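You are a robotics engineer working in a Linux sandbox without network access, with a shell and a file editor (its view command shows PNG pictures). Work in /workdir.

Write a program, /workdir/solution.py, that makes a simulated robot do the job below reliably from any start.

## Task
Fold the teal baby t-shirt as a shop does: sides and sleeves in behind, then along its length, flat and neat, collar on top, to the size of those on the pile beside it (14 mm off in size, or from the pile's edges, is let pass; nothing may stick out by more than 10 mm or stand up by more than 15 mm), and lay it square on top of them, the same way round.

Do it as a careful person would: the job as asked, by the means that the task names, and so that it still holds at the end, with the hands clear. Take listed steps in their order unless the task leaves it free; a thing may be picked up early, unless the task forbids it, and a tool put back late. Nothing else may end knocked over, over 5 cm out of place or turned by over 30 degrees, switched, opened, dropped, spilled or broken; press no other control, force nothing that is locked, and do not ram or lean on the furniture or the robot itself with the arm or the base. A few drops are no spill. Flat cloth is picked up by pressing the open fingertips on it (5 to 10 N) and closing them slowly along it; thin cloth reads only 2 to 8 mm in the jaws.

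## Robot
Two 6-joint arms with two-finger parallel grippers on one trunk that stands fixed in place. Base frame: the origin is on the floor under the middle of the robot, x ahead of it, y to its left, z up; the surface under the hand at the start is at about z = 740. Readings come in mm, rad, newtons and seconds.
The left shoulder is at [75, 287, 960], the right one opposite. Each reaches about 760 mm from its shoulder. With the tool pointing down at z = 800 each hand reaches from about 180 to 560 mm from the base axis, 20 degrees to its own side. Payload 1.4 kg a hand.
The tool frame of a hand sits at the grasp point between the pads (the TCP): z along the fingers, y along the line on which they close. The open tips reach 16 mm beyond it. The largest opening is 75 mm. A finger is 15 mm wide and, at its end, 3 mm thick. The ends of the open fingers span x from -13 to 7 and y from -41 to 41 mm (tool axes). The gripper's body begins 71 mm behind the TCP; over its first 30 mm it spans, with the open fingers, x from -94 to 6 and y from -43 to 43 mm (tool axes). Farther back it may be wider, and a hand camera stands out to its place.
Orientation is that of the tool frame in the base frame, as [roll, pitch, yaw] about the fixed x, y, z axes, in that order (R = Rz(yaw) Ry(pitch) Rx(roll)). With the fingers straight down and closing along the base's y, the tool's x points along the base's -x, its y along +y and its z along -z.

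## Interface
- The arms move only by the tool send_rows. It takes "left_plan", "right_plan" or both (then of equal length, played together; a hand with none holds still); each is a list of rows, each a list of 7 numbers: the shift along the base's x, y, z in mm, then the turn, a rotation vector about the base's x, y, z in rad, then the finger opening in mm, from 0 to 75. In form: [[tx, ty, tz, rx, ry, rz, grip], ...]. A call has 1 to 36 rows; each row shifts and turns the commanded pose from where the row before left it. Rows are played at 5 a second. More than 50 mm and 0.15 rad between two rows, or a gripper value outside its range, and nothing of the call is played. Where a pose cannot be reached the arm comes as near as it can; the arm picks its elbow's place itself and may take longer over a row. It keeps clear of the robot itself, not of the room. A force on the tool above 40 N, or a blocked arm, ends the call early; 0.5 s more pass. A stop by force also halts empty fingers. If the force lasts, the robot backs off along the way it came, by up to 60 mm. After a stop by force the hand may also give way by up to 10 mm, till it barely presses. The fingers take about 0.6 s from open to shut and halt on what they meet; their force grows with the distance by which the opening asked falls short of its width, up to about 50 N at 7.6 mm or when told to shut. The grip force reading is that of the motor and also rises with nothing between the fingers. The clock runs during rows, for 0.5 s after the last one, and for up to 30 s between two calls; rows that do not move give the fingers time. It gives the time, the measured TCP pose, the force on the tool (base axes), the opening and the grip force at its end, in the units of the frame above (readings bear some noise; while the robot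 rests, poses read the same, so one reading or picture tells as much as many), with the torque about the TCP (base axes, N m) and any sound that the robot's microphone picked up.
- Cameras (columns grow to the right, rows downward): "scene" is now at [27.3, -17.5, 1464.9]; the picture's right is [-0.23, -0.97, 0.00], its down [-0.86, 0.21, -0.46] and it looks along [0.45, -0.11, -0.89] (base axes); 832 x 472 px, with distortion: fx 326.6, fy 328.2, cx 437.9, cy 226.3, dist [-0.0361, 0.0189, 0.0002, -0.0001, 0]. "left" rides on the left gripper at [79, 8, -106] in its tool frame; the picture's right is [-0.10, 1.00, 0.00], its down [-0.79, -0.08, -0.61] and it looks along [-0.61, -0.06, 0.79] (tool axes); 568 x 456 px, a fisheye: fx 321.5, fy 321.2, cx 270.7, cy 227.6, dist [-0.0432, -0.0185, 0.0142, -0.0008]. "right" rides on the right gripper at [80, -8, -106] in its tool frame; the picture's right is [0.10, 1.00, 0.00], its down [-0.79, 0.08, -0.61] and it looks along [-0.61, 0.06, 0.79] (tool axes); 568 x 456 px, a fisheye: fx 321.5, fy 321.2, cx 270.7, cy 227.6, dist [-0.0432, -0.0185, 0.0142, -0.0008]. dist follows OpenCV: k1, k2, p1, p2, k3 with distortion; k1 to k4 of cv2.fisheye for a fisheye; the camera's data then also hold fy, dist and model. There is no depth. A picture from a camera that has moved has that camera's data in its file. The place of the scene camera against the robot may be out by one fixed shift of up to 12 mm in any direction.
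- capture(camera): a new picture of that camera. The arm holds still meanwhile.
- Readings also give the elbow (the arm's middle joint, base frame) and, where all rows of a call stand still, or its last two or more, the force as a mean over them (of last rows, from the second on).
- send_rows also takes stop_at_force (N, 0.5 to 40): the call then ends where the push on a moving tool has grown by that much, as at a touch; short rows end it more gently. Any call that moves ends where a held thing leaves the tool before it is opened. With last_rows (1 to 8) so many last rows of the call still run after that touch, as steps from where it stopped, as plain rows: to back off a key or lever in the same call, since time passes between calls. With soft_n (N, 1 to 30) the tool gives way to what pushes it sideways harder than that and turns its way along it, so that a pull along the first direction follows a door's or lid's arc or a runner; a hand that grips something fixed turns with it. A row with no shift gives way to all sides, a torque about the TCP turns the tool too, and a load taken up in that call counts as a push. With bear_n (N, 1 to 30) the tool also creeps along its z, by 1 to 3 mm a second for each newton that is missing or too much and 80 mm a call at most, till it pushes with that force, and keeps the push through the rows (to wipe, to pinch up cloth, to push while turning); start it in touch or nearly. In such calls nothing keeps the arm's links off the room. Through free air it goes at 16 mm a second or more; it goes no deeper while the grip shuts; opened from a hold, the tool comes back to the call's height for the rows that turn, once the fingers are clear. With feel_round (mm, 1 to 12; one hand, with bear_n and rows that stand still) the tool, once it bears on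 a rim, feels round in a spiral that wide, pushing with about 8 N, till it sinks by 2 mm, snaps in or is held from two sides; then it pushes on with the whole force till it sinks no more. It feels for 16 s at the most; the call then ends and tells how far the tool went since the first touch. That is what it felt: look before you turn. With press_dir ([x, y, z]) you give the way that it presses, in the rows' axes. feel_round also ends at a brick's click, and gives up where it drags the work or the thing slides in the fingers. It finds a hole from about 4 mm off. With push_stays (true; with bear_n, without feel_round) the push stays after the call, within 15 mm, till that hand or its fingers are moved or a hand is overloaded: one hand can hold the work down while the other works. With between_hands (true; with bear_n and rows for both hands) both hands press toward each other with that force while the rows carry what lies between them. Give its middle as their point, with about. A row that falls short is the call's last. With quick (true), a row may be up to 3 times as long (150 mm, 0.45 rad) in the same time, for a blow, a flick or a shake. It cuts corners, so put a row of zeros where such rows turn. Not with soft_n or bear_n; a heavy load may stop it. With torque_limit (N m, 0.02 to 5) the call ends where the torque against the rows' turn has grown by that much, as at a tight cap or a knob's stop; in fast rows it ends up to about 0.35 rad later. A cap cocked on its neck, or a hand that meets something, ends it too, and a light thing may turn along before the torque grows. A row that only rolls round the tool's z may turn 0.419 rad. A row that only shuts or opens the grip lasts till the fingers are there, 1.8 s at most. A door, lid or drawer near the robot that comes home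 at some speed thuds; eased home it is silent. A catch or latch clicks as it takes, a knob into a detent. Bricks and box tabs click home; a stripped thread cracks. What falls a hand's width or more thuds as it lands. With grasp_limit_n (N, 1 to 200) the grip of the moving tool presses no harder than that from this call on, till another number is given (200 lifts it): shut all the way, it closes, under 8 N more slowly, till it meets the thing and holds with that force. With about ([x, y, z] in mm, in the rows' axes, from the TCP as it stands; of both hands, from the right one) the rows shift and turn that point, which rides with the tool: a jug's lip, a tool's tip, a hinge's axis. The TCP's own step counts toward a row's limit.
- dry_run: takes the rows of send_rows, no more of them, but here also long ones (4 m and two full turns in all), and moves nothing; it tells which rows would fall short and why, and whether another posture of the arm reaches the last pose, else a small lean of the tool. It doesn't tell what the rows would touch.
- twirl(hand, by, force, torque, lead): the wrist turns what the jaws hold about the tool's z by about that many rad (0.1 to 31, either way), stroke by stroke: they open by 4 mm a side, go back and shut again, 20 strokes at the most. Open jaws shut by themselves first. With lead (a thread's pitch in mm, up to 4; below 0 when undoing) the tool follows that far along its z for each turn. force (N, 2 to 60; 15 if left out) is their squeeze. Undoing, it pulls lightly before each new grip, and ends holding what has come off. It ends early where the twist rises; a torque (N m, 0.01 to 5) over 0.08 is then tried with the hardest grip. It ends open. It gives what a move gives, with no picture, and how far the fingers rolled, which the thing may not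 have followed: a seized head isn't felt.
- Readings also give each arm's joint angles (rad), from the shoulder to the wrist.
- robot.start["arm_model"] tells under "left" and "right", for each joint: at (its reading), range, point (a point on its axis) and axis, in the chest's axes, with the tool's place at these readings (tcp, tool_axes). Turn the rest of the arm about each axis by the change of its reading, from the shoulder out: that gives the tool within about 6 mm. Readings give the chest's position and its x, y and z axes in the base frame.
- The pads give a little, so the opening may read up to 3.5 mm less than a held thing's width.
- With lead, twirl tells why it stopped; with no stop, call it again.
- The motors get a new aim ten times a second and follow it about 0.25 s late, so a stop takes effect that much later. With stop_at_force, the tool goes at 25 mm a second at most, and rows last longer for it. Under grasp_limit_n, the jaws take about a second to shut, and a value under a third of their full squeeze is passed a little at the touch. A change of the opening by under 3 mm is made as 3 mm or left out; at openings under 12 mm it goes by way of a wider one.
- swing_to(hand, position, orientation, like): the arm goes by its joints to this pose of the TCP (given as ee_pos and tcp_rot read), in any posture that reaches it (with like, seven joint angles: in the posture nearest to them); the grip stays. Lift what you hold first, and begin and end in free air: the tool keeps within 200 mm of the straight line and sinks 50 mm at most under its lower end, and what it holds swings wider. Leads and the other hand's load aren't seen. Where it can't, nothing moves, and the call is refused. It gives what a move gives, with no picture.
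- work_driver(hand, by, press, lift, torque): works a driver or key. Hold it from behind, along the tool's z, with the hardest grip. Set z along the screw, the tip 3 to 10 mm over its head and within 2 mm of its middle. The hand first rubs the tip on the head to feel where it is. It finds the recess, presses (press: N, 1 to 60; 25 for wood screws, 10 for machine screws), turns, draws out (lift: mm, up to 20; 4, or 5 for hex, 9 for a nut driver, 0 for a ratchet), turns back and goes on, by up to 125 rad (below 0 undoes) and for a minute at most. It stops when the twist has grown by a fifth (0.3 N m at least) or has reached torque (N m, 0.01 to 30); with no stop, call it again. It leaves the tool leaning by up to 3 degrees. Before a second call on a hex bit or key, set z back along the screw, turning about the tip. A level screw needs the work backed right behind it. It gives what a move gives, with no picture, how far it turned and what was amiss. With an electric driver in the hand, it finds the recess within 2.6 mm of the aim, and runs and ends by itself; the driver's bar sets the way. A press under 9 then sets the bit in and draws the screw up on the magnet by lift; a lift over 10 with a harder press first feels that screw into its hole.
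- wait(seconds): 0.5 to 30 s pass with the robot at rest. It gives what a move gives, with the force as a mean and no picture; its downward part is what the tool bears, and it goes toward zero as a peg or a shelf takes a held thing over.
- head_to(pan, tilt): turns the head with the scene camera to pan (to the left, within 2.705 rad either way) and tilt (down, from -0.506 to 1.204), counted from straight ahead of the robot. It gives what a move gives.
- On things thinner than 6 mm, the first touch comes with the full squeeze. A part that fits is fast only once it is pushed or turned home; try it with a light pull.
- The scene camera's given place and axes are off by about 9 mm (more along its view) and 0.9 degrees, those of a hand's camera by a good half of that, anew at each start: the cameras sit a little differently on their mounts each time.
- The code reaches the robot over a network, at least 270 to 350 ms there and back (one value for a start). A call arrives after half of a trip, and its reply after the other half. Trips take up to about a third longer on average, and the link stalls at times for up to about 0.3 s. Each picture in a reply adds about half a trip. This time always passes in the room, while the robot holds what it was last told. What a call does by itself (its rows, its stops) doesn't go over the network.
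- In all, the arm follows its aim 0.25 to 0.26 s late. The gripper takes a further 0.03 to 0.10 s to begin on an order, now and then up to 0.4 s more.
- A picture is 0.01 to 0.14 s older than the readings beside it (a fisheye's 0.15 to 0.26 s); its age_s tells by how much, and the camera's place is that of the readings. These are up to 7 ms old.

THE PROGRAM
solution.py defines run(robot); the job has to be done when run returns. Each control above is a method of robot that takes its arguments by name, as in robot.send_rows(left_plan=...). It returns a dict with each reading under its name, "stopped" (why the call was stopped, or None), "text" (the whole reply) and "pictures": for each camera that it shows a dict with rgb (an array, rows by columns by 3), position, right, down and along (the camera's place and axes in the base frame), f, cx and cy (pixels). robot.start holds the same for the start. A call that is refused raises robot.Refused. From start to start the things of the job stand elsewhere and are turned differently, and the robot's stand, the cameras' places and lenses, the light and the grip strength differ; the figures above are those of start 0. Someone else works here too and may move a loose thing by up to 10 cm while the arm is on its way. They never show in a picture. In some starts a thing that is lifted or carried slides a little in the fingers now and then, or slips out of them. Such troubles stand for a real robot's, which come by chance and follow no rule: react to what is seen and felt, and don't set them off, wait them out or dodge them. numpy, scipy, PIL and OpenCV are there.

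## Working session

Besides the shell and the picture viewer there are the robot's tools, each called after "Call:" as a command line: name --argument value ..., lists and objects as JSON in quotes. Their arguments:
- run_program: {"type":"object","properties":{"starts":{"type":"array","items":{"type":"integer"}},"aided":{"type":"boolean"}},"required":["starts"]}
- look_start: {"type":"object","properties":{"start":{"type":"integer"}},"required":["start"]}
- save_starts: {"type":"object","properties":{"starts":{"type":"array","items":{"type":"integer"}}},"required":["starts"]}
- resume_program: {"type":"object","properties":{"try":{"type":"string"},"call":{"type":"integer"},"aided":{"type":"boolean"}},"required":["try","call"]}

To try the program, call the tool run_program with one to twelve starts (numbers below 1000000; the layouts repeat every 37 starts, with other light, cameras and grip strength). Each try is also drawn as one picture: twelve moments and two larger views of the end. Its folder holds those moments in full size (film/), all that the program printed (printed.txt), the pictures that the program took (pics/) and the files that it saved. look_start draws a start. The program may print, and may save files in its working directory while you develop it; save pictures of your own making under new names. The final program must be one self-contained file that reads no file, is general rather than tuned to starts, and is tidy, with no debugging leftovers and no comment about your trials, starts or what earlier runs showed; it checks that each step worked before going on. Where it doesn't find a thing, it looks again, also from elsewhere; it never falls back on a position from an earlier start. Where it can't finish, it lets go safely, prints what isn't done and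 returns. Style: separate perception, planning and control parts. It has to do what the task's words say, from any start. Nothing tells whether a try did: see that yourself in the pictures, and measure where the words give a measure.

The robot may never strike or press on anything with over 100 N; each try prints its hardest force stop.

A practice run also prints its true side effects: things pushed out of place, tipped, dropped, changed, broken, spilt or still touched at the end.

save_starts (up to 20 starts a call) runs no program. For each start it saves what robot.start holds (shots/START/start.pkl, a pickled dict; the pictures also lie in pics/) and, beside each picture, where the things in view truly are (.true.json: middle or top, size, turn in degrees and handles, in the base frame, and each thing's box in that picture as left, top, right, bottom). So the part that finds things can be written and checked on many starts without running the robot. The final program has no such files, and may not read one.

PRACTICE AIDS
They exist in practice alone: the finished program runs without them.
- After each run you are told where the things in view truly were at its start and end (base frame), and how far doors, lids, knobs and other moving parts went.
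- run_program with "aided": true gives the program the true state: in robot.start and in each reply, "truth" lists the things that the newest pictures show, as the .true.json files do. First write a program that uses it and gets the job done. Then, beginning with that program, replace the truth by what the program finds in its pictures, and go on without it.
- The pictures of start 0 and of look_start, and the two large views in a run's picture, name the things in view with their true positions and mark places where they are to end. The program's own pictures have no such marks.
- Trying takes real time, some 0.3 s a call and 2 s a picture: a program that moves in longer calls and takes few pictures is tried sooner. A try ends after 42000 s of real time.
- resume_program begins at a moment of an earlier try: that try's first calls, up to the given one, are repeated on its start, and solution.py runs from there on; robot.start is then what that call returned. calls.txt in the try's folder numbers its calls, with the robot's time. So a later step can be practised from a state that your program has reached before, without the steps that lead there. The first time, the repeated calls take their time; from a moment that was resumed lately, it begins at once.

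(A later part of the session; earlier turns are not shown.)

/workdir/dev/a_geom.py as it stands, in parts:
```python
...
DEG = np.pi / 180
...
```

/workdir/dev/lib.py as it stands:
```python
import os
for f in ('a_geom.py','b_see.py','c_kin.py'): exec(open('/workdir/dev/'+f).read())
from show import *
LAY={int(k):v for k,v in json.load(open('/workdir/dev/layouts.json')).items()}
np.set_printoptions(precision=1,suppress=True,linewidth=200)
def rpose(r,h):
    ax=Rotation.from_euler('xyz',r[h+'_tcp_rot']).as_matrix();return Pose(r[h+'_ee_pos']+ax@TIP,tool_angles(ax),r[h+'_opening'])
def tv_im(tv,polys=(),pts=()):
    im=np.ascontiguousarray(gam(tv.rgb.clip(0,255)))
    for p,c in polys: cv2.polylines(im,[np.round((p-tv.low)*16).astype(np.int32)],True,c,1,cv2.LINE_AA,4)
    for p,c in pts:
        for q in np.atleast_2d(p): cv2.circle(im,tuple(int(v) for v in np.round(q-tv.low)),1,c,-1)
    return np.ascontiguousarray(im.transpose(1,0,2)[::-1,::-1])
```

```bash
cd /workdir/dev; cat c_kin.py d_plan.py
```

```text
# ---------------------------------------------------------------------------------------- planning: the arms

# Balls that fill the arm: link (upper arm, forearm, wrist, hand), centre in that link's axes, radius.
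BALLS = np.array([(0, 80, 0, 0, 38), (0, 140, 0, 0, 38), (0, 200, 0, 0, 38),
                  (1, 0, 0, 0, 57), (1, 20, 0, 45, 55), (1, 70, 0, 42, 48), (1, 120, 0, 28, 42), (1, 165, 0, 18, 40),
                  (1, 210, 0, 10, 36), (2, 0, 0, 0, 42), (2, 70, 0, 0, 34), (2, 70, 0, 45, 34), (2, 70, 0, 85, 34),
                  (3, 93, 0, -122, 20), (3, 40, 0, -120, 12), (3, -45, 0, -141, 34), (3, -11, 25, -71, 28),
                  (3, -11, -25, -71, 28), (3, -73, 32, -79, 26), (3, -73, -32, -79, 26), (3, -8, 0, -33, 24),
                  (3, 3, 0, 5, 10)], float)
LINK, RADII = BALLS[:, 0].astype(int), BALLS[:, 4]


def posture(hand, tips, axes):
    """For many poses: how far the arm is from its joints' limits, and the centres of balls that fill it."""
    y, z = axes[:, :, 1], axes[:, :, 2]
    directions, points = arm_chain(hand, tips, axes)
    across, (shoulder, elbow, wrist, knuckle) = directions[:, 1], points[:, 1:5].swapaxes(0, 1)
    out, link = np.cross(across, UP), unit(knuckle - wrist)
    span = np.linalg.norm(wrist - shoulder, axis=1, keepdims=True)
    pitch = slope(wrist - elbow, out) - slope(link, out) - 0.24
    unrolled = unit(across - dot(across, z) * z)
    roll = np.arctan2(dot(np.cross(y, unrolled), z), dot(unrolled, y))
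    slack = np.hstack([508 - span, span - 110, 200 * (1.52 - abs(pitch)), 200 * (2.02 - abs(roll)),
                       200 * (1.4 - abs(np.arcsin(np.clip(dot(z, across), -1, 1))))]).min(1)
    along = np.stack([unit(elbow - shoulder), unit(wrist - elbow), link], 1)
    sideways = np.broadcast_to(across[:, None], along.shape)
    frames = np.concatenate([np.stack([along, sideways, np.cross(along, sideways)], -1), axes[:, None]], 1)
    origins = np.stack([shoulder, elbow, wrist, tips - axes @ TIP], 1)
    return slack, origins[:, LINK] + (frames[:, LINK] * BALLS[:, None, 1:4]).sum(-1)


def gaps(balls, others, mine=slice(None), theirs=slice(None)):
    a, b = balls[:, mine], others[:, theirs]
    square = dot(a, a) + dot(b, b).swapaxes(1, 2) - 2 * a @ b.swapaxes(1, 2)
    return np.sqrt(np.maximum(square, 0)) - RADII[mine, None] - RADII[theirs]


class Room:
    """What the arms keep clear of: the robot's own shelf, the table, the wall and the cupboard on the right."""

    def __init__(self, far, right, errors):
        self.near, self.far, self.right, self.errors = far - 500, far, right, errors

    def clearance(self, hand, balls):
        x, y, z = np.moveaxis(balls, -1, 0)
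        cupboard = np.hypot(np.maximum(self.far - 355 - x, 0), np.maximum(y - self.right + 62, 0))
        furniture = (np.minimum(cupboard, self.far - x) - RADII).min(1) - 14
        table = (z - TABLE_Z - RADII)[:, :-2].min(1) - 18
        beyond = np.stack([x - 157, abs(y) - 430, abs(z - 830) - 32])
        shelf = np.linalg.norm(np.maximum(beyond, 0), axis=0) + np.minimum(beyond.max(0), 0)
        foot = np.hypot(np.hypot(x - 60, y - SHOULDER[hand][1]), np.maximum(z - 1000, 0)) - 54
        shelf[:, -2:] -= 12
        body = (np.minimum(shelf, foot) - RADII)[:, LINK >= 2].min(1)
        return [furniture, table, body, gaps(balls, balls, LINK == 3, LINK == 0).min((1, 2)) - 5]

    def limits(self, poses):
        arms = {hand: posture(hand, *pose) for hand, pose in poses.items()}
        spare = [row for hand, (slack, balls) in arms.items() for row in [slack] + self.clearance(hand, balls)]
        if len(arms) == 2:
            apart, arm = gaps(arms["left"][1], arms["right"][1]), LINK < 3
            spare += [apart[:, arm].min((1, 2)) - 12, apart[:, :, arm].min((1, 2)) - 12,
                      apart[:, ~arm][:, :, ~arm].min((1, 2)) - 8]
        return np.array(spare)

    def spare(self, poses):
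        """poses: hand -> (tips, angles). The room to spare in mm, a row for each kind of limit; the limits hold both
        for the arms as they really stand and as the robot reads them."""
        real = {hand: (tips, tool_axes(angles)) for hand, (tips, angles) in poses.items()}
        return np.minimum(self.limits(real), self.limits({hand: self.errors[hand].read(*real[hand]) for hand in real}))

    def least_spare(self, paths):
        return self.spare({hand: (np.array([p.tip for p in path]), np.array([p.angles for p in path]))
                           for hand, path in paths.items()}).min()


def blend(way, t):
    """The weights of a way's points at the shares t of its length."""
    length = np.concatenate([[0], np.cumsum(np.linalg.norm(np.diff(way, axis=0), axis=1) + 1e-6)])
    return np.stack([np.interp(t * length[-1], length, column) for column in np.eye(len(way))], -1)


class Move:
    """A hand's wished way from one pose to another, and how freely the planner may depart from it.
    sweep: how far along its closing line the hand stands from the start before it has pinched."""

    def __init__(self, start, goal, free_start=(0, 0, 0), free_goal=(0, 0, 0), roam=0.0, way=None, sweep=0.0):
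        self.start, self.goal, self.roam, self.sweep, self.grip = start, goal, roam, sweep, goal.grip
        self.freedom = np.array([free_start, free_goal, (0.3, 0.25, 0.25)], float)
        self.way = np.array([start.tip, goal.tip] if way is None else way, float)

    def at(self, t, x):
        """Tips and angles at the shares t of the way, for each row of departures x."""
        tips = blend(self.way, t) @ self.way
        t = t[None, :, None]
        bump = 4 * t * (1 - t)
        first, last, middle = (self.freedom[k] * x[:, None, 3 * k:3 * k + 3] for k in range(3))
        angles = (1 - t) * (self.start.angles + first) + t * (self.goal.angles + last) + bump * middle
        shift = self.roam * x[:, None, 9:12]
        shift[..., 2] = np.maximum(shift[..., 2], 0)
        yaw = angles[..., :1]
        return tips + bump * shift + self.sweep * (t < 0) * (np.cos(yaw) * [0, 1, 0] - np.sin(yaw) * [1, 0, 0]), angles


class Track:
    """A fixed way with the tool's angles at each of its points, and the changes to them that the planner may make."""

    def __init__(self, way, angles, changes, grip):
        self.way, self.angles, self.grip = np.array(way, float), np.array(angles, float), grip
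        self.changes = np.array([np.broadcast_to(change, self.angles.shape) for change in changes])

    def at(self, t, x):
        weights = blend(self.way, t)
        angles = self.angles + np.tensordot(x[:, :len(self.changes)], self.changes, 1)
        return np.tile(weights @ self.way, (len(x), 1, 1)), weights @ angles


def minimise(residuals, size):
    """Damped Gauss-Newton from the wish itself and, if that stays tight, from the best of some samples."""
    def descend(x):
        for _ in range(18):
            r = residuals(np.vstack([x, x + 0.02 * np.eye(size)]))
            slope = (r[1:] - r[0]) / 0.02
            steps = np.array([np.linalg.solve(slope @ slope.T + damping * np.eye(size), -slope @ r[0])
                              for damping in (0, 3, 30, 300)])
            tries = x + np.vstack([steps, 0.4 * steps])
            costs = (residuals(tries) ** 2).sum(1)
            if costs.min() > 0.99 * (r[0] ** 2).sum() - 1e-3:
                return (r[0] ** 2).sum(), x
            x = tries[np.argmin(costs)]
        return costs.min(), x

    best = descend(np.zeros(size))
    chance = np.random.default_rng(0)
    for side, enough in ((1, 12), (-1, 16), (0, 20), (-1, 30), (1, 40), (-1, 50)):
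        if best[0] > enough:
            samples = 0.6 * side * best[1] + chance.normal(size=(100, size))
            seeds = samples[np.argsort((residuals(samples) ** 2).sum(1))[:2]]
            best = min([best] + [descend(x) for x in seeds], key=lambda found: found[0])
    return best[1]


def plan_moves(room, moves, step=42.0, hover=0.0, still=None):
    """Paths for hands that move together, each from its first pose to its last, at most step mm a row.
    There is also room to hover that high over both ends. still: the poses of the hands that stay."""
    checks = np.append(np.linspace(0, 1, 15), [-1e-3, -1e-3, 1])

    def residuals(x):
        poses = {}
        for k, (hand, move) in enumerate(moves.items()):
            tips, angles = move.at(checks, x[:, 12 * k:12 * k + 12])
            if hover:
                tips[:, -2:, 2] += hover
            poses[hand] = tips.reshape(-1, 3), angles.reshape(-1, 3)
        for hand, pose in (still or {}).items():
            poses.setdefault(hand, tuple(np.tile(v, (len(x) * len(checks), 1)) for v in (pose.tip, pose.angles)))
        spare = room.spare(poses).T.reshape(len(x), -1)
        return np.hstack([x, np.minimum(spare - 8, 0) / 4 + np.minimum(spare - 2, 0) / 2])

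    x = minimise(residuals, 12 * len(moves))
    for count in range(2, 100):
        t = np.linspace(0, 1, count + 1)
        t = 0.7 * t + 0.3 * (3 * t ** 2 - 2 * t ** 3)
        ways = [move.at(t, x[None, 12 * k:12 * k + 12]) for k, move in enumerate(moves.values())]
        if all(np.linalg.norm(np.diff(tips[0], axis=0), axis=1).max() <= step
               and np.linalg.norm(np.diff(angles[0], axis=0), axis=1).max() <= 0.125 for tips, angles in ways):
            break
    return {hand: [Pose(*pose, move.grip) for pose in zip(tips[0], angles[0])]
            for (hand, move), (tips, angles) in zip(moves.items(), ways)}


def line(start, goal, step=43.0, least=1):
    turn = np.linalg.norm(goal.angles - start.angles)
    count = max(least, int(np.ceil(max(np.linalg.norm(goal.tip - start.tip) / step, turn / 0.13))))
    return [start.toward(goal, (k + 1) / count) for k in range(count)]


# --------------------------------------------------------------------------------------- planning: the cloth

PARK = {"left": Pose([265, 420, 965], [30 * DEG, 0, 0], 40), "right": Pose([205, -235, 975], [0, 4 * DEG, 0], 40)}
CREASE = np.array([77.0, 80.0])  # from the shirt's middle to a side fold, near the hem and near the shoulder
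CREASE_AT = (50.0, 280.0)
CUFF_HOLD, CORNER_HOLD = np.array([252.0, 184.0]), np.array([26.0, 117.0])
END_HOLD = 16.0  # in from the sides, where the hands hold an end of the shirt
HEM_GOAL = 340.0  # where the hem comes to lie, from where it was
TURN_HOLD = np.array([-22.0, 0.0])  # from the folded shirt's middle
NEAREST_HEM = 228.0
TRAIL = 6.0

# bite: of the inner fingertip from the rim; gap: of the outer one; thick: the cloth under the lower one;
# holds: the least reading of a good pinch; force: with which the fingertips press.
Cloth = namedtuple("Cloth", "bite gap thick holds force")
SINGLE, HEM = Cloth(18, 9, 1.5, 1.0, 6), Cloth(21, 12, 1.5, 2.2, 6)
PACKET = Cloth(28, 11, 0, 4.2, 2)

# Poses from which a hand looks at the flat shirt: along it, to the hand's side, up; yaw, lean and tilt in degrees.
LOOKOUTS = ((30, 170, 90, -45, 0, 0), (60, 130, 90, -90, 0, -35), (170, 160, 100, -90, 5, 0), (110, 70, 80, 0, 0, -45),
            (0, 60, 110, -10, -5, 0), (40, -20, 75, 10, -5, 0), (10, -160, 100, 45, 0, 0))


def lookout_move(hand, start, frame, lookout):
    u, v, height, *angles = np.multiply(lookout, [1, SIDE[hand], 1, SIDE[hand], 1, SIDE[hand]])
    spot = frame.world([u + max(265 - frame.origin[0], 0), v])
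    return Move(start, Pose(at_height(spot, height), np.multiply(angles, DEG), 60), free_goal=(0.3, 0.3, 0.3), roam=45.0)


class Grab:
    """A pinch of an edge: the inner fingertip presses on the spot, the outer one sweeps in from beyond the rim."""

    def __init__(self, spot, inward, angles, outline, cloth):
        self.spot, self.cloth = np.array(spot, float), cloth
        self.sense = np.sign(closing_line(angles) @ inward)
        self.yaw, self.lean, self.tilt = angles[0], angles[1], self.sense * angles[2]
        self.inward = level(self.sense * closing_line(angles))
        self.opening = 20.0
        while self.opening < min(48 / np.cos(self.tilt), 70) and any(
                cv2.pointPolygonTest(outline.astype(np.float32), self.spot + beside * heading(self.yaw) - (
                    self.opening + 1.5) * np.cos(self.tilt) * self.inward[:2], True) > -cloth.gap for beside in (-6, 0, 6)):
            self.opening += 1

    def closing(self):
        return [Pose(at_height(self.spot, self.cloth.thick + grip / 2 * abs(np.sin(self.tilt)))
                     - self.inward * (grip / 2 + 1.5 + 0.1 * (self.opening - grip)) * np.cos(self.tilt),
                     [self.yaw, self.lean, self.sense * self.tilt], grip)
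                for grip in np.linspace(self.opening, 0, int(self.opening / 5.2) + 1)]

    def letting_go(self, pose):
        """From a pinch that has missed, back up to where the next one begins."""
        start = self.closing()[0]
        return [pose.toward(start, 0.4).moved(8 * UP), start.moved(12 * UP), start.moved(20 * UP)]

    def bite_deeper(self):
        self.spot += 3 * self.inward[:2]
        self.opening = min(self.opening + 4, 75)
        self.tilt -= 3 * DEG * (self.cloth is SINGLE)


def reflect(point, a, b):
    along, d = unit(np.subtract(b, a)), np.subtract(point, a)
    return a + 2 * (d @ along) * along - d


def fold_way(here, flat, goal, height, fullness=1.6):
    """The way of a held edge over its fold line, from here on: short of taut, so that the rest is not dragged."""
    s = np.linspace(-1, 1, 81)[:, None]
    power = np.where(s < 0, 1.4, fullness)
    way = flat + (s + 1) / 2 * (goal - flat) + height * (1 - abs(s) ** power) ** (1 / power) * UP
    return np.vstack([here, way[np.argmin(np.linalg.norm(way - here, axis=1)) + 3:]])


def side_holds(side):
    """Where the hands hold one side of the shirt, and how they are turned there: at the cuff and near the hem."""
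    k = SIDE[side]
    return {side: (CUFF_HOLD * [1, k], k * 20 * DEG), other(side): (CORNER_HOLD * [1, k], k * 25 * DEG)}


def side_moves(side, frame, crease, held=None):
    """Both hands take one side over the crease: from where they hold it, or else from where they should."""
    k, moves = SIDE[side], {}
    for hand, (uv, yaw) in side_holds(side).items():
        end = reflect(uv, *np.transpose([CREASE_AT, k * crease]))
        flat = at_height(frame.world(uv), 0)
        goal = at_height(frame.world(end), 15 + (hand == side) + 3 * (hand == side == "right"))
        start = held[hand] if held else Pose(flat, [frame.angle + yaw, 0, 0], 0)
        turn = 0.15 if hand == side else 0.35
        moves[hand] = Move(start, Pose(goal, [2 * frame.angle - start.angles[0], 0, k * 18 * DEG], 0),
                           (0, 0, 0) if held else (turn, 0.35, 0), (turn, 0.4, 0.3), sweep=0 if held else 17 * k,
                           way=fold_way(start.tip, flat, goal, 0.42 * np.linalg.norm(uv - end)))
    return moves


def tightening_moves(side, frame, excess, held):
    """The held side is drawn on by twice what its crease lies too far out. The crease relaxes a little when let go."""
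    excess = np.nan_to_num(np.where(np.isnan(excess), excess[::-1], excess)) + 2
    return {hand: Move(held[hand], held[hand].moved(level(-2 * SIDE[side] * pull * frame.v)), free_goal=(0.1, 0.2, 0.15))
            for hand, pull in zip((other(side), side), np.clip(excess, -3, 12))}


def end_angles(hand, frame, tilt):
    """A hand at an end of the shirt closes along it and leans in from its own side. tilt: the nearer finger lower."""
    return np.array([frame.angle - SIDE[hand] * 90 * DEG, 30 * DEG, SIDE[hand] * tilt * DEG])


def end_holds(shape, cloth):
    """Where the hands hold the corners of a shape's nearer end."""
    holds, end = {}, shape[:, 0].min()
    for hand, k in SIDE.items():
        v = np.median(k * shape[(abs(shape[:, 0] - end - 45) < 15) & (k * shape[:, 1] > 30), 1]) - END_HOLD
        holds[hand] = np.array([shape[abs(k * shape[:, 1] - v) < 5, 0].min() + cloth.bite, k * v])
    return holds


def end_stances(frame, holds, tilt):
    poses = {h: Pose(at_height(frame.world(uv), 0), end_angles(h, frame, tilt), 0) for h, uv in holds.items()}
    return {h: Move(p, p.moved(45 * UP), (0.12, 0.12, 0), (0.12, 0.12, 0), sweep=-18 * SIDE[h]) for h, p in poses.items()}


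def end_lifts(frame, held, tops):
    """The held end goes up to where the hands point down."""
    return {h: Move(pose, Pose(tops[h], end_angles(h, frame, 0), 0), free_goal=(0.15, 0.2, 0.3),
                    way=[pose.tip, pose.tip + 25 * UP, tops[h]]) for h, pose in held.items()}


def end_lays(frame, held, goals, run, height, tilt):
    """The held end comes down at its goals, on an arch whose top lies run before them."""
    moves = {}
    for hand, uv in goals.items():
        goal = at_height(frame.world(uv), 24)
        way = fold_way(held[hand].tip, at_height(frame.world(uv - [2 * run, 0]), 0), goal, height)
        moves[hand] = Move(held[hand], Pose(goal, end_angles(hand, frame, -tilt), 0), free_goal=(0.15, 0.2, 0.4), way=way)
    return moves


def pressing_track(spot, yaw, shift=(0, 0), opening=72):
    """Both fingertips stay on the cloth, so the hand keeps its angles. The soft arm trails its aim, which goes on."""
    goal = spot + level(np.add(shift, TRAIL * unit(shift)))
    return Track([spot, goal], [(yaw, 0, 0)] * 2, [(0.4, 0, 0), (0, 0.3, 0)], opening)


def turning_track(packet, goal):
    """Two fingertips turn the folded shirt while they take it round in circles: sliding cloth turns without twisting."""
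    turn = 1.065 * wrapped(goal.angle - packet.angle)
    laps = max(0.7 * abs(turn), 1.0)
    s = np.linspace(0, 1, 61)
    radius = 40 * np.minimum(4 * laps * np.minimum(s, 1 - s), 1)
    start, end = packet.world(TURN_HOLD), goal.world(TURN_HOLD)
    way = start + s[:, None] * (end - start) + (radius * heading(np.sign(turn) * 2 * np.pi * laps * s)).T
    angles = (-0.6 + (s[:, None] - 0.5) * turn) * [1, 0, 0]
    return Track([at_height(xy, 5) for xy in way], angles, [(0.4, 0, 0), (0, 0.3, 0)], 72)


def flipping_place(pile):
    """Where the folded shirt is to lie for both hands to get at its ends and its sides."""
    return Frame([415, min(pile.origin[1] - 290, 90)], 0.3 * pile.angle)


def carrying_tracks(packet, holds, goal):
    """Both hands take the folded shirt by its sides and carry it onto the pile; it hangs as a shallow trough."""
    tracks = {}
    shares = np.array([0, 0, 0.15, 0.5, 0.85, 1, 1])
    heights = [3, 36, 86, 96, 91, PILE_TOP + 36, PILE_TOP + 9]
    closer = np.array([0, 2, 3, 3, 2, -1, -4])
    tilts = np.array([45, 50, 55, 55, 55, 58, 62]) * DEG
    for hand, uv in holds.items():
        k = SIDE[hand]
        frames = [Frame(packet.origin + share * (goal.origin - packet.origin),
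                        packet.angle + share * (goal.angle - packet.angle)) for share in shares]
        way = [at_height(frame.world(uv - [0, k * c]), z) for frame, c, z in zip(frames, closer, heights)]
        angles = [(frame.angle, 0, -k * tilt) for frame, tilt in zip(frames, tilts)]
        changes = [weight * change for weight, sizes in ((np.ones((7, 1)), (18, 10, 3)), (shares[:, None], (10, 10, 8)))
                   for change in np.diag(sizes) * DEG]
        tracks[hand] = Track(way, angles, changes, 0)
    return tracks


def right_arm_stretch(frame):
    return np.linalg.norm(frame.world([0, -55]) - SHOULDER["right"][:2])


def edge_holds(shape, pile):
    """Where the hands hold the folded shirt's sides; for a far pile, the right one holds nearer to the fold."""
    along = {"left": 6, "right": -16} if right_arm_stretch(pile) > 750 else {"left": 12, "right": 12}
    return {h: np.array([u, SIDE[h] * ((SIDE[h] * shape[abs(shape[:, 0] - u) < 20, 1]).max() - PACKET.bite)])
            for h, u in along.items()}


def plan_carry(room, packet, holds, pile):
    """The paths onto the pile, and by how much they stop to the right of it because the right hand reaches no farther."""
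    for short in range(0, 170, 12):
        goal = Frame(pile.world([0, -short]), pile.angle)
        if right_arm_stretch(goal) < 790:
            paths = plan_moves(room, carrying_tracks(packet, holds, goal), 36, 30)
            if room.least_spare({"right": paths["right"][-3:]}) > 3:
                return paths, short
    raise Trouble("the pile is out of reach")


def drawing_move(held, shift):
    """The held edge is drawn along just over the pile."""
    goal = held.moved(level(shift))
    return Move(held, goal, free_goal=(0.2, 0.3, 0.4), way=[held.tip, held.tip + 6 * UP, goal.tip + 6 * UP, goal.tip])


def release_moves(grab, pose, opening, out):
    """The jaws open without lifting the cloth's edge, then sweep outward over it and rise."""
    across = grab.sense * pose.axes[:, 1]
    outward = unit(level(across))
    opens = [pose.moved(-across * (grip - 4) / 2 + outward * shift, grip)
             for grip, shift in ((0.55 * opening, 0.18 * opening), (opening, 0.4 * opening))]
    way = [opens[-1].tip + a * outward + b * UP for a, b in ((0, 0), (0.75 * out, 3), (out, 14), (out - 6, 42))]
    return opens, Move(opens[-1], Pose(way[-1], pose.angles * [1, 1, 0.7], opening), free_goal=(0.1, 0.3, 0.5), way=way)
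```

```bash
cd /workdir/dev; cat e_ctl.py z_dbg.py
```

```text
# ----------------------------------------------------------------------------------------------------- control

class Arms:
    """Plays paths of real poses. command: what the robot was last told, in terms of its own readings."""

    def __init__(self, robot):
        self.robot, self.reading = robot, robot.start
        self.room = Room(900, -600, Calibration().errors)
        self.command = {h: self.read(h) for h in HANDS}
        DBG.arms = self  # DEV

    def real(self, hand, pose):
        return convert(self.room.errors[hand].real, [pose])[0]

    @property
    def aim(self):
        return {h: self.real(h, pose) for h, pose in self.command.items()}

    def read(self, hand):
        axes = Rotation.from_euler("xyz", self.reading[hand + "_tcp_rot"]).as_matrix()
        return Pose(self.reading[hand + "_ee_pos"] + axes @ TIP, tool_angles(axes), min(75.0, self.opening(hand)))

    def opening(self, hand):
        return float(self.reading[hand + "_opening"])

    def plan(self, moves, step=42.0, hover=0.0):
        return DBG.spare(self.room, plan_moves(self.room, moves, step, hover, self.aim))  # DEV
        return plan_moves(self.room, moves, step, hover, self.aim)

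    def route(self, goals, starts=None):
        """Free paths to these poses, clear of the room and of the other arm."""
        paths = self.plan({h: Move((starts or self.aim)[h], goal, roam=45.0) for h, goal in goals.items()})
        return {h: path[1:] for h, path in paths.items()}

    def play(self, paths, **options):
        """True if all rows were played; otherwise the aims are set to where the hands are."""
        dense = {h: [self.aim[h]] for h in paths}
        for k in range(max(len(path) for path in paths.values())):
            goals = {h: path[min(k, len(path) - 1)] for h, path in paths.items()}
            count = max(len(line(dense[h][-1], goal)) for h, goal in goals.items())
            for h, goal in goals.items():
                dense[h] += line(dense[h][-1], goal, least=count)
        told = {h: [self.command[h]] + convert(self.room.errors[h].read, path[1:]) for h, path in dense.items()}
        rows = {h: [[*(b.tcp - a.tcp), *turn_between(a.axes, b.axes), float(np.clip(b.grip, 0, 75))]
                    for a, b in zip(path, path[1:])] for h, path in told.items()}
        for first in range(0, len(next(iter(rows.values()))), 36):
            plans = {h + "_plan": np.array(r[first:first + 36]).tolist() for h, r in rows.items()}
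            self.reading = self.robot.send_rows(**plans, **options)
            for h, path in told.items():
                self.command[h] = path[min(first + 36, len(path) - 1)]
            DBG.call(self, dense, options)  # DEV
            if self.reading["stopped"] or "out of reach" in self.reading["text"]:
                for h in paths:
                    self.command[h] = self.read(h).moved(grip=self.command[h].grip)
                return False
        return True

    def move(self, paths):
        if not self.play(paths):
            raise Again("a hand was stopped on its way")

    def bear(self, paths, force):
        """Plays the paths with the fingertips pressing down."""
        played = self.play(paths, bear_n=force, press_dir=[0, 0, -1])
        for h in paths:
            self.command[h] = self.command[h].moved((self.read(h).tip[2] - 6 * played - self.command[h].tip[2]) * UP)
        return played

    def park(self, hands=HANDS, rise=0.0):
        lifted = {h: self.aim[h].moved(rise * UP) for h in hands}
        way = self.route({h: PARK[h] for h in hands}, lifted)
        self.move({h: [lifted[h]] * (rise > 0) + way[h] for h in hands})

    def back_off(self):
        """Opens the hands where they are and takes them out of the way."""
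        low = [h for h in HANDS if self.aim[h].tip[2] < TABLE_Z + 150]
        self.play({h: [self.aim[h].moved(6 * UP, max(self.aim[h].grip, 24))] * 3 for h in HANDS})
        if low:
            self.play({h: line(self.aim[h], self.aim[h].moved(45 * UP), 15) for h in low})
        self.play(self.route(PARK))

    def hover(self, poses, height):
        way = self.route({h: p.moved((height + 22) * UP) for h, p in poses.items()})
        self.move({h: way[h] + [p.moved(height * UP)] for h, p in poses.items()})

    def pinch(self, grabs):
        """Sets the open fingertips on the cloth, presses, and closes them along it."""
        closing = {h: grab.closing() for h, grab in grabs.items()}
        self.move({h: [poses[0].moved(z * UP) for z in (20, 15, 10, 7)] for h, poses in closing.items()})
        paths = {h: [poses[0].moved(4 * UP)] + poses[:1] * 5 + poses[1:] + [poses[-1].moved(0.3 * grabs[h].inward)]
                 for h, poses in closing.items()}
        force = max(grab.cloth.force for grab in grabs.values())
        if not self.bear(paths, force):
            self.bear({h: [path[-1]] * 4 for h, path in paths.items()}, force)

    def carry(self, paths):
        """Moves held cloth. If a hold is lost before most of the way is done, the cloth is laid back."""
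        if self.play({h: path[1:] + path[-1:] for h, path in paths.items()}):
            if all(self.opening(h) > 0.5 for h in paths):
                return
        hand, path = next(iter(paths.items()))
        done = int(np.argmin([np.linalg.norm(p.tip - self.aim[hand].tip) for p in path]))
        DBG.p('CARRY STOPPED', done, len(path))  # DEV
        if done > 0.7 * len(path):
            self.play({h: path[done:] for h, path in paths.items()})
            return
        self.play({h: path[done::-1] for h, path in paths.items()})
        raise Again("the cloth slipped out of the fingers")

    def release(self, grabs, opening, out):
        steps = {h: release_moves(grab, self.aim[h], opening, out) for h, grab in grabs.items()}
        away = self.plan({h: move for h, (_, move) in steps.items()}, 14)
        way = self.route({h: PARK[h] for h in grabs}, {h: away[h][-1] for h in grabs})
        if not self.play({h: steps[h][0] + away[h][1:] + way[h] for h in grabs}):
            self.back_off()

    def press_along(self, tracks, force):
        """Sets the fingertips on the cloth, takes it along the tracks and rises from it."""
        paths = self.plan(tracks, 13, 40)
        way = self.route({h: path[0].moved(50 * UP) for h, path in paths.items()})
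        self.move({h: way[h] + [path[0].moved(z * UP) for z in (30, 15, 5)] for h, path in paths.items()})
        self.bear({h: path[:1] * 5 + path[1:] + path[-1:] for h, path in paths.items()}, force)
        self.move({h: [self.aim[h].moved(z * UP) for z in (25, 50)] for h in paths})


class Dbg:
    def __init__(s):
        s.f = open('log.txt', 'w'); s.t0 = time.time(); s.n = 0; s.arms = None; s.tag = ''; s.calls = 0
    def p(s, *a):
        print(*[np.round(x, 1) if isinstance(x, (np.ndarray, float)) else x for x in a], file=s.f, flush=True)
    def begin(s, robot):
        if 'VARY' in globals(): VARY(robot)
    def call(s, arms, paths, options):
        r = arms.reading
        out = '  t%.1f w%.0f n%d %s' % (r['time_s'], time.time() - s.t0, max(map(len, paths.values())), ','.join(options)[:4])
        for h in paths:
            m = arms.real(h, arms.read(h)); a = arms.aim[h]
            out += ' |%s tip %s err %s r%s F %s op %.1f' % (h[0], m.tip.round(0), (m.tip - a.tip).round(1), (turn_between(a.axes, m.axes) / DEG).round(0), np.round(r[h + '_force']), arms.opening(h))
        stop = r['stopped'] or ''
        print(out.replace('. ', ' ').replace('.]', ']').replace('  ', ' '), 'touch' if 'as much as was asked' in stop else stop and 'STOP ' + stop, file=s.f, flush=True)
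        extra = [l for l in r['text'].split('\n') if 'reach' in l]
        if extra: s.p('   REACH', str(extra)[:300])
    def spare(s, room, paths):
        a = room.spare({h: (np.array([q.tip for q in p]), np.array([q.angles for q in p])) for h, p in paths.items()})
        i, j = np.unravel_index(a.argmin(), a.shape)
        names = [h[0] + n for h in paths for n in ('Reach', 'Furn', 'Table', 'Body', 'Fold')] + ['AA', 'AA', 'HH']
        if a.min() < 1: s.p('   SPARE', round(a.min()), names[i], '%d/%d' % (j, a.shape[1]), s.tag)
        return paths
    def snap(s, robot, cam):
        import pickle
        r = robot.capture(camera=cam); s.n += 1
        with open('snap_%02d_%s_%s.pkl' % (s.n, s.tag, cam), 'wb') as f:
            pickle.dump(dict(pic=r['pictures'][cam], truth=r.get('truth'), reading={k: v for k, v in (s.arms.reading if s.arms else {}).items() if k not in ('pictures', 'text', 'truth')}), f)
        t = {x['name'].split()[x['name'].startswith('folded')]: x for x in r.get('truth') or []}
        s.last = t.get('teal')
        if cam == 'scene' and 'teal' in t and 'yellow' in t:
            s.p('   TRUE', s.tag, str([t['teal'].get(k) for k in ('centre', 'top_z', 'neck')]).replace('.0', ''), 'pile', str(t['yellow']['centre'][:2] + [t['yellow']['yaw'] + 90]).replace('.0', ''))
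        return r
    def look(s, job, tag, cam='scene'):
        s.tag = tag; s.snap(job.arms.robot, cam)
    def pinched(s, job, grabs, attempt):
        for h, g in grabs.items():
            s.p('PINCH', h, attempt, job.arms.opening(h), 'yaw', round(g.yaw / DEG), 'lean', round(g.lean / DEG), 'open', g.opening, 'z', job.arms.real(h, job.arms.read(h)).tip[2] - TABLE_Z)
            if job.arms.opening(h) < g.cloth.holds or g.cloth is not SINGLE: s.look(job, 'shut', h)
    def end(s, job):
        arms, P = job.arms, job.pile
        if not job.arms.robot.start.get('truth'): return
        p = Pose(at_height(P.origin - 60 * P.v - 390 * heading(66 * DEG), 90), [66 * DEG, 32 * DEG, 0], 75)
        p.tip[0] = max(p.tip[0], 260)
        path = arms.plan({'right': Move(arms.aim['right'], p, free_goal=(.2, .2, .2), roam=45)})
        if arms.room.spare({'right': (np.array([q.tip for q in path['right']]), np.array([q.angles for q in path['right']]))}).min() > 0:
            arms.play({'right': path['right'][1:]}); s.look(job, 'side', 'right')


DBG = Dbg()
```

```bash
sleep 420; cat /tmp/all.out
```

```text
(no output)
```

```bash
for i in $(seq 1 56); do if pgrep -f fake.py >/dev/null; then sleep 10; else break; fi; done; cat /tmp/all.out; cat /tmp/fa.txt | head -5
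```

```text
0 (-22,'lReach',9,; 4 (-15,'rFurn',41,; 6 (-8,'rFurn',2,; 8 (-33,'rFurn',40,; 10 (-14,'rFurn',33,; 14 (-14,'rReach',43,; 16 (-9,'rReach',39,; 18 (-6,'rFurn',2,; 20 (-26,'lReach',15,; 22 (-24,'HH',26,; 24 (-43,'rReach',35,; 26 (-64,'rReach',43,; 28 (-6,'rReach',37,; 32 (-38,'rReach',36,; 34 (-6,'rReach',38,; 36 (-17,'rReach',37,; 1 (-36,'rReach',36,; 3 (-23,'lReach',9,; 11 (-25,'AA',25,; 13 (-6,'rReach',37,; 15 (-13,'HH',26,; 17 (-15,'lReach',9,; 19 (-9,'lReach',9,; 21 (-2,'lReach',9,; 29 (-7,'lReach',9,; 31 (-6,'lReach',26,; 33 (-24,'lReach',146,; 35 (-6,'HH',29,; 
1:-14 rFurn 13/14 cal; 1:-10 rFurn 0/14 locate; 3:-11 rFurn 13/14 cal; 6:-34 rFurn 14/15 cal; 8:-3 rFurn 12/13 cal; 8:-14 rFurn 0/15 locate; 9:-22 rFurn 12/13 cal; 10:-22 rFurn 14/15 cal; 10:-11 rFurn 0/15 locate; 12:-25 rFurn 13/14 cal; 13:-34 rFurn 13/14 cal; 15:-7 lReach 44/50 packet; 15:-3 lReach 15/16 packet; 16:-27 rFurn 15/16 cal; 16:-8 rFurn 0/15 locate; 18:-24 rFurn 14/15 cal; 19:-6 rFurn 14/15 cal; 19:-6 rFurn 0/15 locate; 26:-40 rFurn 16/17 cal; 26:-11 rFurn 0/16 locate; 33:-23 lReach 44/51 packet; 33:-14 lReach 16/17 packet; 33:-5 lReach 0/31 packet; 36:-15 rFurn 13/14 cal; 
0: 1: [34 0] 2: [52 2] 3: 4: [26 3] 5:SHORT 144 6: 7: 8: 9: [55 4] 10: 11: [50 -2] 12: 13: 14: 15: 16:SHORT 60 17: 18: 19: 20: 21: 22: [36 2] 23: 24:SHORT 60 25: 26: 27: [57 5] 28: [ 9 -0] 29: 30:SHORT 60 31: [23 2] 32: [25 1] 33: 34: 35: [55 -1] 36: The shirt is folded and lies on the pile.
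0 t 236 cpu 28 worst (-22, 'lReach', 9, 9) box [-90. -81.] [87. 81.]
The shirt is folded and lies on the pile.
2 t 246 cpu 28 worst (4, 'lBody', 93, 18) box [-91. -81.] [87. 83.]
The shirt is folded and lies on the pile.
```

```bash
cd /workdir/dev; cat fake.py; cat /tmp/fa.txt /tmp/fb.txt | grep worst | sort -n | cut -c1-90
```

```text
"""Kinematic stand-in with crude cloth and pictures: checks row limits, reach, and that the program runs through."""
from lib import *
import sys
Rot=Rotation
class Refused(Exception): pass
def cloud(shape):
    lo=shape.min(0);m=np.zeros((np.ptp(shape,axis=0)+2).astype(int)[::-1],np.uint8);cv2.fillPoly(m,[np.round(shape-lo).astype(np.int32)],1)
    return np.argwhere(m)[:,::-1]+lo
class Fake:
    Refused=Refused
    def __init__(s,i):
        s.start=start(i);s.l=l=LAY[i]
        s.start['truth']=json.load(open(f'/workdir/shots/{i}/pics/000_scene.true.json'))['things']
        s.r=dict(s.start); s.t=0
        s.p={h:np.array(s.r[h+'_ee_pos']) for h in HANDS};s.R={h:Rot.from_euler('xyz',s.r[h+'_tcp_rot']) for h in s.p};s.g={h:75 for h in s.p}
        s.c=Frame(l['hem'],l['ang']).world(cloud(SHIRT));s.y=Frame(l['pile'],l['pang']).world(cloud(FOLDED));s.hold={};s.let=[];s.z=3;s.folds=0;s.worst=(99,)
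        s.cal=Calibration(np.random.default_rng(i).normal(size=36)*.8);s.room=Room(l['pivot'][0]+337,l['pivot'][1]+75,s.cal.errors);s.calls=0;s.hook=None
    def rp(s,h): return Pose(s.p[h]+s.R[h].as_matrix()@TIP,tool_angles(s.R[h].as_matrix()),s.g[h])
    def tp(s,h): return convert(s.cal.errors[h].real,[s.rp(h)])[0]
    def tip(s,h): return s.tp(h).tip
    def out(s):
        r=dict(s.r);r['time_s']=s.t;r['text']='';r['stopped']=None;s.calls+=1
        for h in s.p: r[h+'_ee_pos']=s.p[h]+[0,0,max(742-s.tip(h)[2],0)];r[h+'_tcp_rot']=s.R[h].as_euler('xyz');r[h+'_opening']=max(s.g[h],5 if h in s.hold else 0);r[h+'_force']=[0,0,0]
        if s.hook: s.hook(s)
        return r
    def cloth(s,was,yaws,bear):
        tips={h:s.tip(h) for h in HANDS}
        for h,t in tips.items():
            if s.g[h]<1 and h not in s.hold and t[2]<800 and np.linalg.norm(s.c-t[:2],axis=1).min()<10: s.hold[h]=dict(at=t[:2].copy(),high=False)
        for h,k in s.hold.items(): k['high']|=tips[h][2]>770
        pr=[h for h in bear if s.g[h]>71 and s.c.size and np.linalg.norm(s.c-tips[h][:2],axis=1).min()<5]
        if pr:
            h=pr[0];dy=wrapped(tool_angles(s.R[h].as_matrix())[0]-yaws[h]);s.c=Frame(was[h][:2]+.97*(tips[h]-was[h])[:2],dy/1.065).world(s.c-was[h][:2])
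        if s.folds==4 and s.hold:
            if all(k['high'] for k in s.hold.values()) and max(s.g[h] for h in s.hold)<1 and len(s.hold)+len(s.let)==2 and not (s.let and s.g['right']<39):
                a=np.mean([was[h][:2] for h in s.hold],0);b=np.mean([tips[h][:2] for h in s.hold],0)
                an=lambda p:np.arctan2(*(p['left']-p['right'])[1::-1])
                s.c=Frame(b,wrapped(an(tips)-an(was)) if len(s.hold)==2 else 0).world(s.c-a);s.z=54
        elif len(s.hold)==2:
            b=np.mean([tips[h] for h in HANDS],0);a=np.mean([k['at'] for k in s.hold.values()],0)
            if s.folds==2:
                u=heading(s.l['ang']);H=b[2]-740;d=(b[:2]-a)@u-55*(H/124)**2
                if d<0 and 'top' not in s.hold['left']:
                    s.c+=d*u
                    for k in s.hold.values(): k['at']+=d*u
                if H>120 and np.linalg.norm(tips['left']-was['left'])<.1: s.hold['left']['top']=1
            if max(s.g.values())<1 and all(k['high'] and tips[h][2]<772 for h,k in s.hold.items()):
                c=s.hold['left'].setdefault('c0',s.c);b=b[:2];g=3.5 if s.folds<2 else 20
                n=unit(b-a);d=(c-(a+b)/2)@n+g*(s.folds<2);s.c=c-2*np.minimum(d,0)[:,None]*n+(d<0)[:,None]*7*n*np.minimum(-d/15,1)[:,None]*(s.folds<2)
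                if s.folds>=2: s.c=Frame(b,np.arctan2(*(tips['left']-tips['right'])[1::-1])-np.pi/2).world(cloud(np.array([(28,81),(28,-81),(-148,-81),(-148,81.)])));s.z=14
        done=[h for h in s.hold if s.g[h]>8]
        if done:
            if s.folds<4: s.folds+=s.hold[done[0]]['high']
            else: s.let+=done
            for h in done: del s.hold[h]
    def send_rows(s,left_plan=None,right_plan=None,**k):
        q=3 if k.get('quick') else 1
        if left_plan and right_plan: assert len(left_plan)==len(right_plan)
        n=len(left_plan or right_plan);assert 1<=n<=36
        for j in range(n):
            was={h:s.tip(h) for h in HANDS};yaws={h:tool_angles(s.R[h].as_matrix())[0] for h in HANDS}
            for h,pl in(('left',left_plan),('right',right_plan)):
                if pl is None: continue
                r=pl[j];assert np.linalg.norm(r[:3])<=50*q and np.linalg.norm(r[3:6])<=.15*q and 0<=r[6]<=75,(h,r)
                s.p[h]=s.p[h]+r[:3];s.R[h]=Rot.from_rotvec(r[3:6])*s.R[h];s.g[h]=r[6]
            if k.get('stop_at_force') and any(pl and s.tip(h)[2]<742 for h,pl in(('left',left_plan),('right',right_plan))):
                s.t+=j*.2+.85;return dict(s.out(),stopped='touch')
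            s.cloth(was,yaws,[h for h,pl in(('left',left_plan),('right',right_plan)) if pl and k.get('bear_n')])
            a=s.room.spare({h:(s.tip(h)[None],s.tp(h).angles[None]) for h in HANDS})[:,0]
            names=[h[0]+m for h in HANDS for m in('Reach','Furn','Table','Body','Fold')]+['AA','AA','HH']
            a[[2,7]]=99 if k else a[[2,7]]+14;s.worst=min(s.worst,(round(a.min()),names[a.argmin()],round(s.t),j))
        if k.get('bear_n'):
            for h,pl in(('left',left_plan),('right',right_plan)):
                if pl: s.p[h][2]+=736+(s.z>50)*50-s.tip(h)[2]+abs(s.R[h].as_matrix()[2,1])*s.g[h]/2
        s.t+=n*.2+.85;return s.out()
    def head_to(s,**k): s.t+=1.5;return s.out()
    def wait(s,seconds): s.t+=seconds;return s.out()
    def capture(s,camera):
        s.t+=.4;p=dict(s.start['pictures'][camera]);p['dist']=np.zeros(5)
        if camera=='scene':
            a=np.array([np.cos(.2)*np.cos(1.05),np.sin(.2)*np.cos(1.05),-np.sin(1.05)]);r=np.array([np.sin(.2),-np.cos(.2),0]);p.update(along=a,right=r,down=np.cross(a,r),position=np.array([28,0,1465.]))
        else:
            R=s.R[camera].as_matrix();k=SIDE[camera]
            r=unit([-.1*k,.995,0]);a=unit([-.61,-.0613*k,.79]);p.update(position=s.p[camera]+R@[79,8*k,-106],right=R@r,down=R@np.cross(a,r),along=R@a)
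        stated=dict(p);v=s.cal.view(Sighting(camera,View(p),s.rp(camera) if camera in HANDS else None));p.update(position=v.place,right=v.axes[0],down=v.axes[1],along=v.axes[2])
        H,W=p['rgb'].shape[:2];u,v=np.meshgrid((np.arange(W)-p['cx'])/p['f'],(np.arange(H)-p['cy'])/p['fy'])
        if camera!='scene': r=np.hypot(u,v)+1e-9;u,v=u*np.tan(r)/r,v*np.tan(r)/r
        d=p['along']+u[...,None]*p['right']+v[...,None]*p['down'];im=np.full((H,W,3),120,np.uint8)
        def hit(z): return p['position'][:2]+d[...,:2]*((740+z-p['position'][2])/np.minimum(d[...,2],-1e-3))[...,None]
        x=hit(0);im[(x[...,0]<s.room.far)&(x[...,1]>s.room.right)&(x[...,1]<s.room.right+750)]=(135,100,72)
        for pts,z,c in((s.y,32,(140,118,48)),(s.c,s.z,(30,80,80))):
            m=np.zeros((1400,1400),np.uint8);q=np.round(pts+[0,500]).astype(int).clip(0,1399);m[q[:,1],q[:,0]]=1;m=cv2.morphologyEx(m,cv2.MORPH_CLOSE,np.ones((3,3),np.uint8))
            im[cv2.remap(m,(hit(z)+[0,500]).astype(np.float32),None,cv2.INTER_NEAREST)>0]=c
        if camera=='scene': im[hit(122)[...,0]<157]=35
        else:
            for k in(1,-1): cv2.fillPoly(im,[np.round(project(p,s.tp(camera).tcp+np.array([(x,k*(s.g[camera]/2+y),z) for x,y,z in[(6,0,11),(6,2.5,11),(6,25,-55),(-8,0,-50)]])@s.tp(camera).axes.T)).astype(np.int32)],(50,50,50))
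        p=dict(stated,rgb=im)
        return dict(pictures={camera:p},truth=s.start['truth'],stopped=None,text='')
if __name__=='__main__':
    for i in sys.argv[1:]:
        os.makedirs('/tmp/fk/'+i,exist_ok=True);os.chdir('/tmp/fk/'+i);os.system('rm -f snap*')
        g={};exec(compile(open('/workdir/solution.py').read(),'/workdir/solution.py','exec'),g);f=Fake(int(i));t0=time.process_time();g['run'](f)
        P=Frame(f.l['pile'],f.l['pang']);q=P.local(f.c)
        print(i,'t %.0f cpu %.0f'%(f.t,time.process_time()-t0),'worst',f.worst,'box',q.min(0).round(),q.max(0).round(),flush=True)
0 t 236 cpu 28 worst (-22, 'lReach', 9, 9) box [-90. -81.] [87. 81.]
1 t 246 cpu 50 worst (-36, 'rReach', 36, 9) box [-89. -82.] [88. 82.]
2 t 246 cpu 28 worst (4, 'lBody', 93, 18) box [-91. -81.] [87. 83.]
3 t 233 cpu 39 worst (-23, 'lReach', 9, 8) box [-89. -82.] [87. 80.]
4 t 244 cpu 32 worst (-15, 'rFurn', 41, 5) box [-89. -81.] [87. 82.]
5 t 245 cpu 40 worst (2, 'AA', 76, 6) box [-90. -84.] [89. 81.]
6 t 234 cpu 43 worst (-8, 'rFurn', 2, 4) box [-91. -82.] [89. 84.]
7 t 234 cpu 45 worst (3, 'rFurn', 77, 20) box [-88. -81.] [89. 82.]
8 t 235 cpu 43 worst (-33, 'rFurn', 40, 5) box [-88. -81.] [89. 82.]
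9 t 243 cpu 53 worst (3, 'rBody', 81, 0) box [-89. -80.] [87. 82.]
10 t 237 cpu 42 worst (-14, 'rFurn', 33, 0) box [-90. -80.] [87. 83.]
11 t 248 cpu 43 worst (-25, 'AA', 25, 4) box [-89. -81.] [88. 82.]
12 t 231 cpu 35 worst (1, 'rReach', 36, 8) box [-90. -79.] [87. 83.]
13 t 233 cpu 31 worst (-6, 'rReach', 37, 8) box [-89. -82.] [88. 81.]
14 t 234 cpu 29 worst (-14, 'rReach', 43, 6) box [-90. -82.] [87. 81.]
15 t 235 cpu 27 worst (-13, 'HH', 26, 6) box [-89. -81.] [89. 83.]
16 t 245 cpu 50 worst (-9, 'rReach', 39, 10) box [-89. -84.] [88. 79.]
17 t 234 cpu 25 worst (-15, 'lReach', 9, 9) box [-89. -81.] [88. 82.]
18 t 234 cpu 32 worst (-6, 'rFurn', 2, 4) box [-90. -81.] [88. 83.]
19 t 233 cpu 37 worst (-9, 'lReach', 9, 9) box [-88. -80.] [88. 83.]
20 t 231 cpu 27 worst (-26, 'lReach', 15, 7) box [-88. -80.] [89. 82.]
21 t 235 cpu 26 worst (-2, 'lReach', 9, 8) box [-88. -81.] [89. 82.]
22 t 248 cpu 35 worst (-24, 'HH', 26, 8) box [-89. -80.] [87. 82.]
23 t 233 cpu 25 worst (6, 'AA', 75, 1) box [-88. -80.] [88. 83.]
24 t 242 cpu 32 worst (-43, 'rReach', 35, 6) box [-89. -85.] [91. 82.]
25 t 230 cpu 25 worst (2, 'rReach', 51, 6) box [-91. -81.] [87. 83.]
26 t 233 cpu 37 worst (-64, 'rReach', 43, 2) box [-89. -80.] [88. 84.]
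27 t 246 cpu 25 worst (5, 'HH', 26, 5) box [-90. -81.] [86. 81.]
28 t 246 cpu 40 worst (-6, 'rReach', 37, 8) box [-90. -81.] [88. 83.]
29 t 234 cpu 31 worst (-7, 'lReach', 9, 8) box [-89. -81.] [88. 82.]
30 t 244 cpu 33 worst (1, 'HH', 82, 14) box [-90. -84.] [88. 80.]
31 t 245 cpu 23 worst (-6, 'lReach', 26, 11) box [-90. -81.] [88. 82.]
32 t 242 cpu 28 worst (-38, 'rReach', 36, 8) box [-89. -81.] [87. 82.]
33 t 237 cpu 30 worst (-24, 'lReach', 146, 12) box [-90. -82.] [88. 81.]
34 t 235 cpu 21 worst (-6, 'rReach', 38, 9) box [-90. -81.] [88. 83.]
35 t 249 cpu 28 worst (-6, 'HH', 29, 0) box [-90. -81.] [87. 83.]
36 t 234 cpu 30 worst (-17, 'rReach', 37, 10) box [-88. -79.] [89. 83.]
```

```bash
cd /workdir/dev; grep -vE "^ +t[0-9]|TRUE" /tmp/fk/33/log.txt | cut -c1-170 | head -50; python3 - <<'E'
from lib import *
for i,l in enumerate(LAY): print(i, np.round(l['hem']), round(l['ang']/DEG), np.round(l['pile']), round(l['pang']/DEG), 'far',round(l['pivot'][0]+337),'right',round(l['pivot'][1]+75), end=' | ' if i%2==0 else '\n')
E
```

```text
CALIBRATED 15 100 [ 0.3 -0.5 -0.3  1.4 -2.6 -1.8] [ 0.1  1.1 -1.3  2.4  1.5 -0.1]
room (np.int64(725), np.int64(-349)) [ 272.5 -102.2] 1.0
locate [-1.3  0.4] 1.0 100
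locate [-0.  0.] 0.9 100
unmoved 100 1346
PINCH left 0 5.0 yaw 22 lean 7 open 33.0 z 1.0
PINCH right 0 5.0 yaw 29 lean 6 open 32.0 z 0.8
follow pinched [0.  0.2] 0.0 100
follow held [0. 0.] 0.0 100
HELD left wish [77. 80.] excess [10.8 15.9] [5.0, 5.0]
follow folded [-0. -0.] 0.0 100
FOLDED left [76.2 83. ] max 85.6
locate [-0.  0.] 0.9 100
unmoved 100 1158
PINCH right 0 5.0 yaw -19 lean 8 open 33.0 z 0.7
PINCH left 0 5.0 yaw -48 lean 25 open 39.0 z 1.0
follow pinched [ 0.  -0.3] 0.0 100
follow held [ 0. -0.] 0.0 100
HELD right wish [77.8 77. ] excess [ 8.2 16.5] [5.0, 5.0]
follow folded [-0. -0.] 0.0 100
FOLDED right [74.8 80.7] max 82.7
locate [-0. -0.] 0.9 100
unmoved 100 981
PINCH left 0 5.0 yaw -89 lean 30 open 32.0 z 1.1
PINCH right 0 5.0 yaw 91 lean 30 open 32.0 z 0.9
follow drawn [-88.1   0.7] -0.1 100
PACKET [440.5 -97.1] 0.6 [181.2 165. ]
PACKET [440.5 -97.1] 0.6 [181.2 165. ]
   SPARE -23 lReach 44/51 packet
   SPARE -14 lReach 16/17 packet
   SPARE -5 lReach 0/31 packet
PACKET [410.3 -40.1] 182.9 [171.6 162.7]
PACKET [410.3 -40.1] 182.9 [171.6 162.7]
unmoved 77 673
PINCH left 0 5.0 yaw -87 lean 28 open 47.0 z 1.1
PINCH right 0 5.0 yaw 93 lean 28 open 47.0 z 0.5
PACKET [411.6 -41.1] 1.8 [179.4 163.5]
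PILE [372.3 248.2] 6.1
PACKET [411.6 -41.1] 1.8 [179.4 163.5]
SHORT 0
unmoved 100 671
PINCH left 0 5.0 yaw 2 lean 3 open 49.0 z 1.2
PINCH right 0 5.0 yaw 2 lean 3 open 50.0 z 0.9
LAID [-2.   0.3] 0.5 [182.5 162.1]
LAID [-2.   0.3] 0.5 [182.5 162.1]
RESULT
LAID [-2.   0.3] 0.5 [182.5 162.1]
FINAL [-93.9 -81.1] [89.9 81.9] off 4.9Traceback (most recent call last):
  File "<stdin>", line 2, in <module>
TypeError: 'int' object is not subscriptable
```

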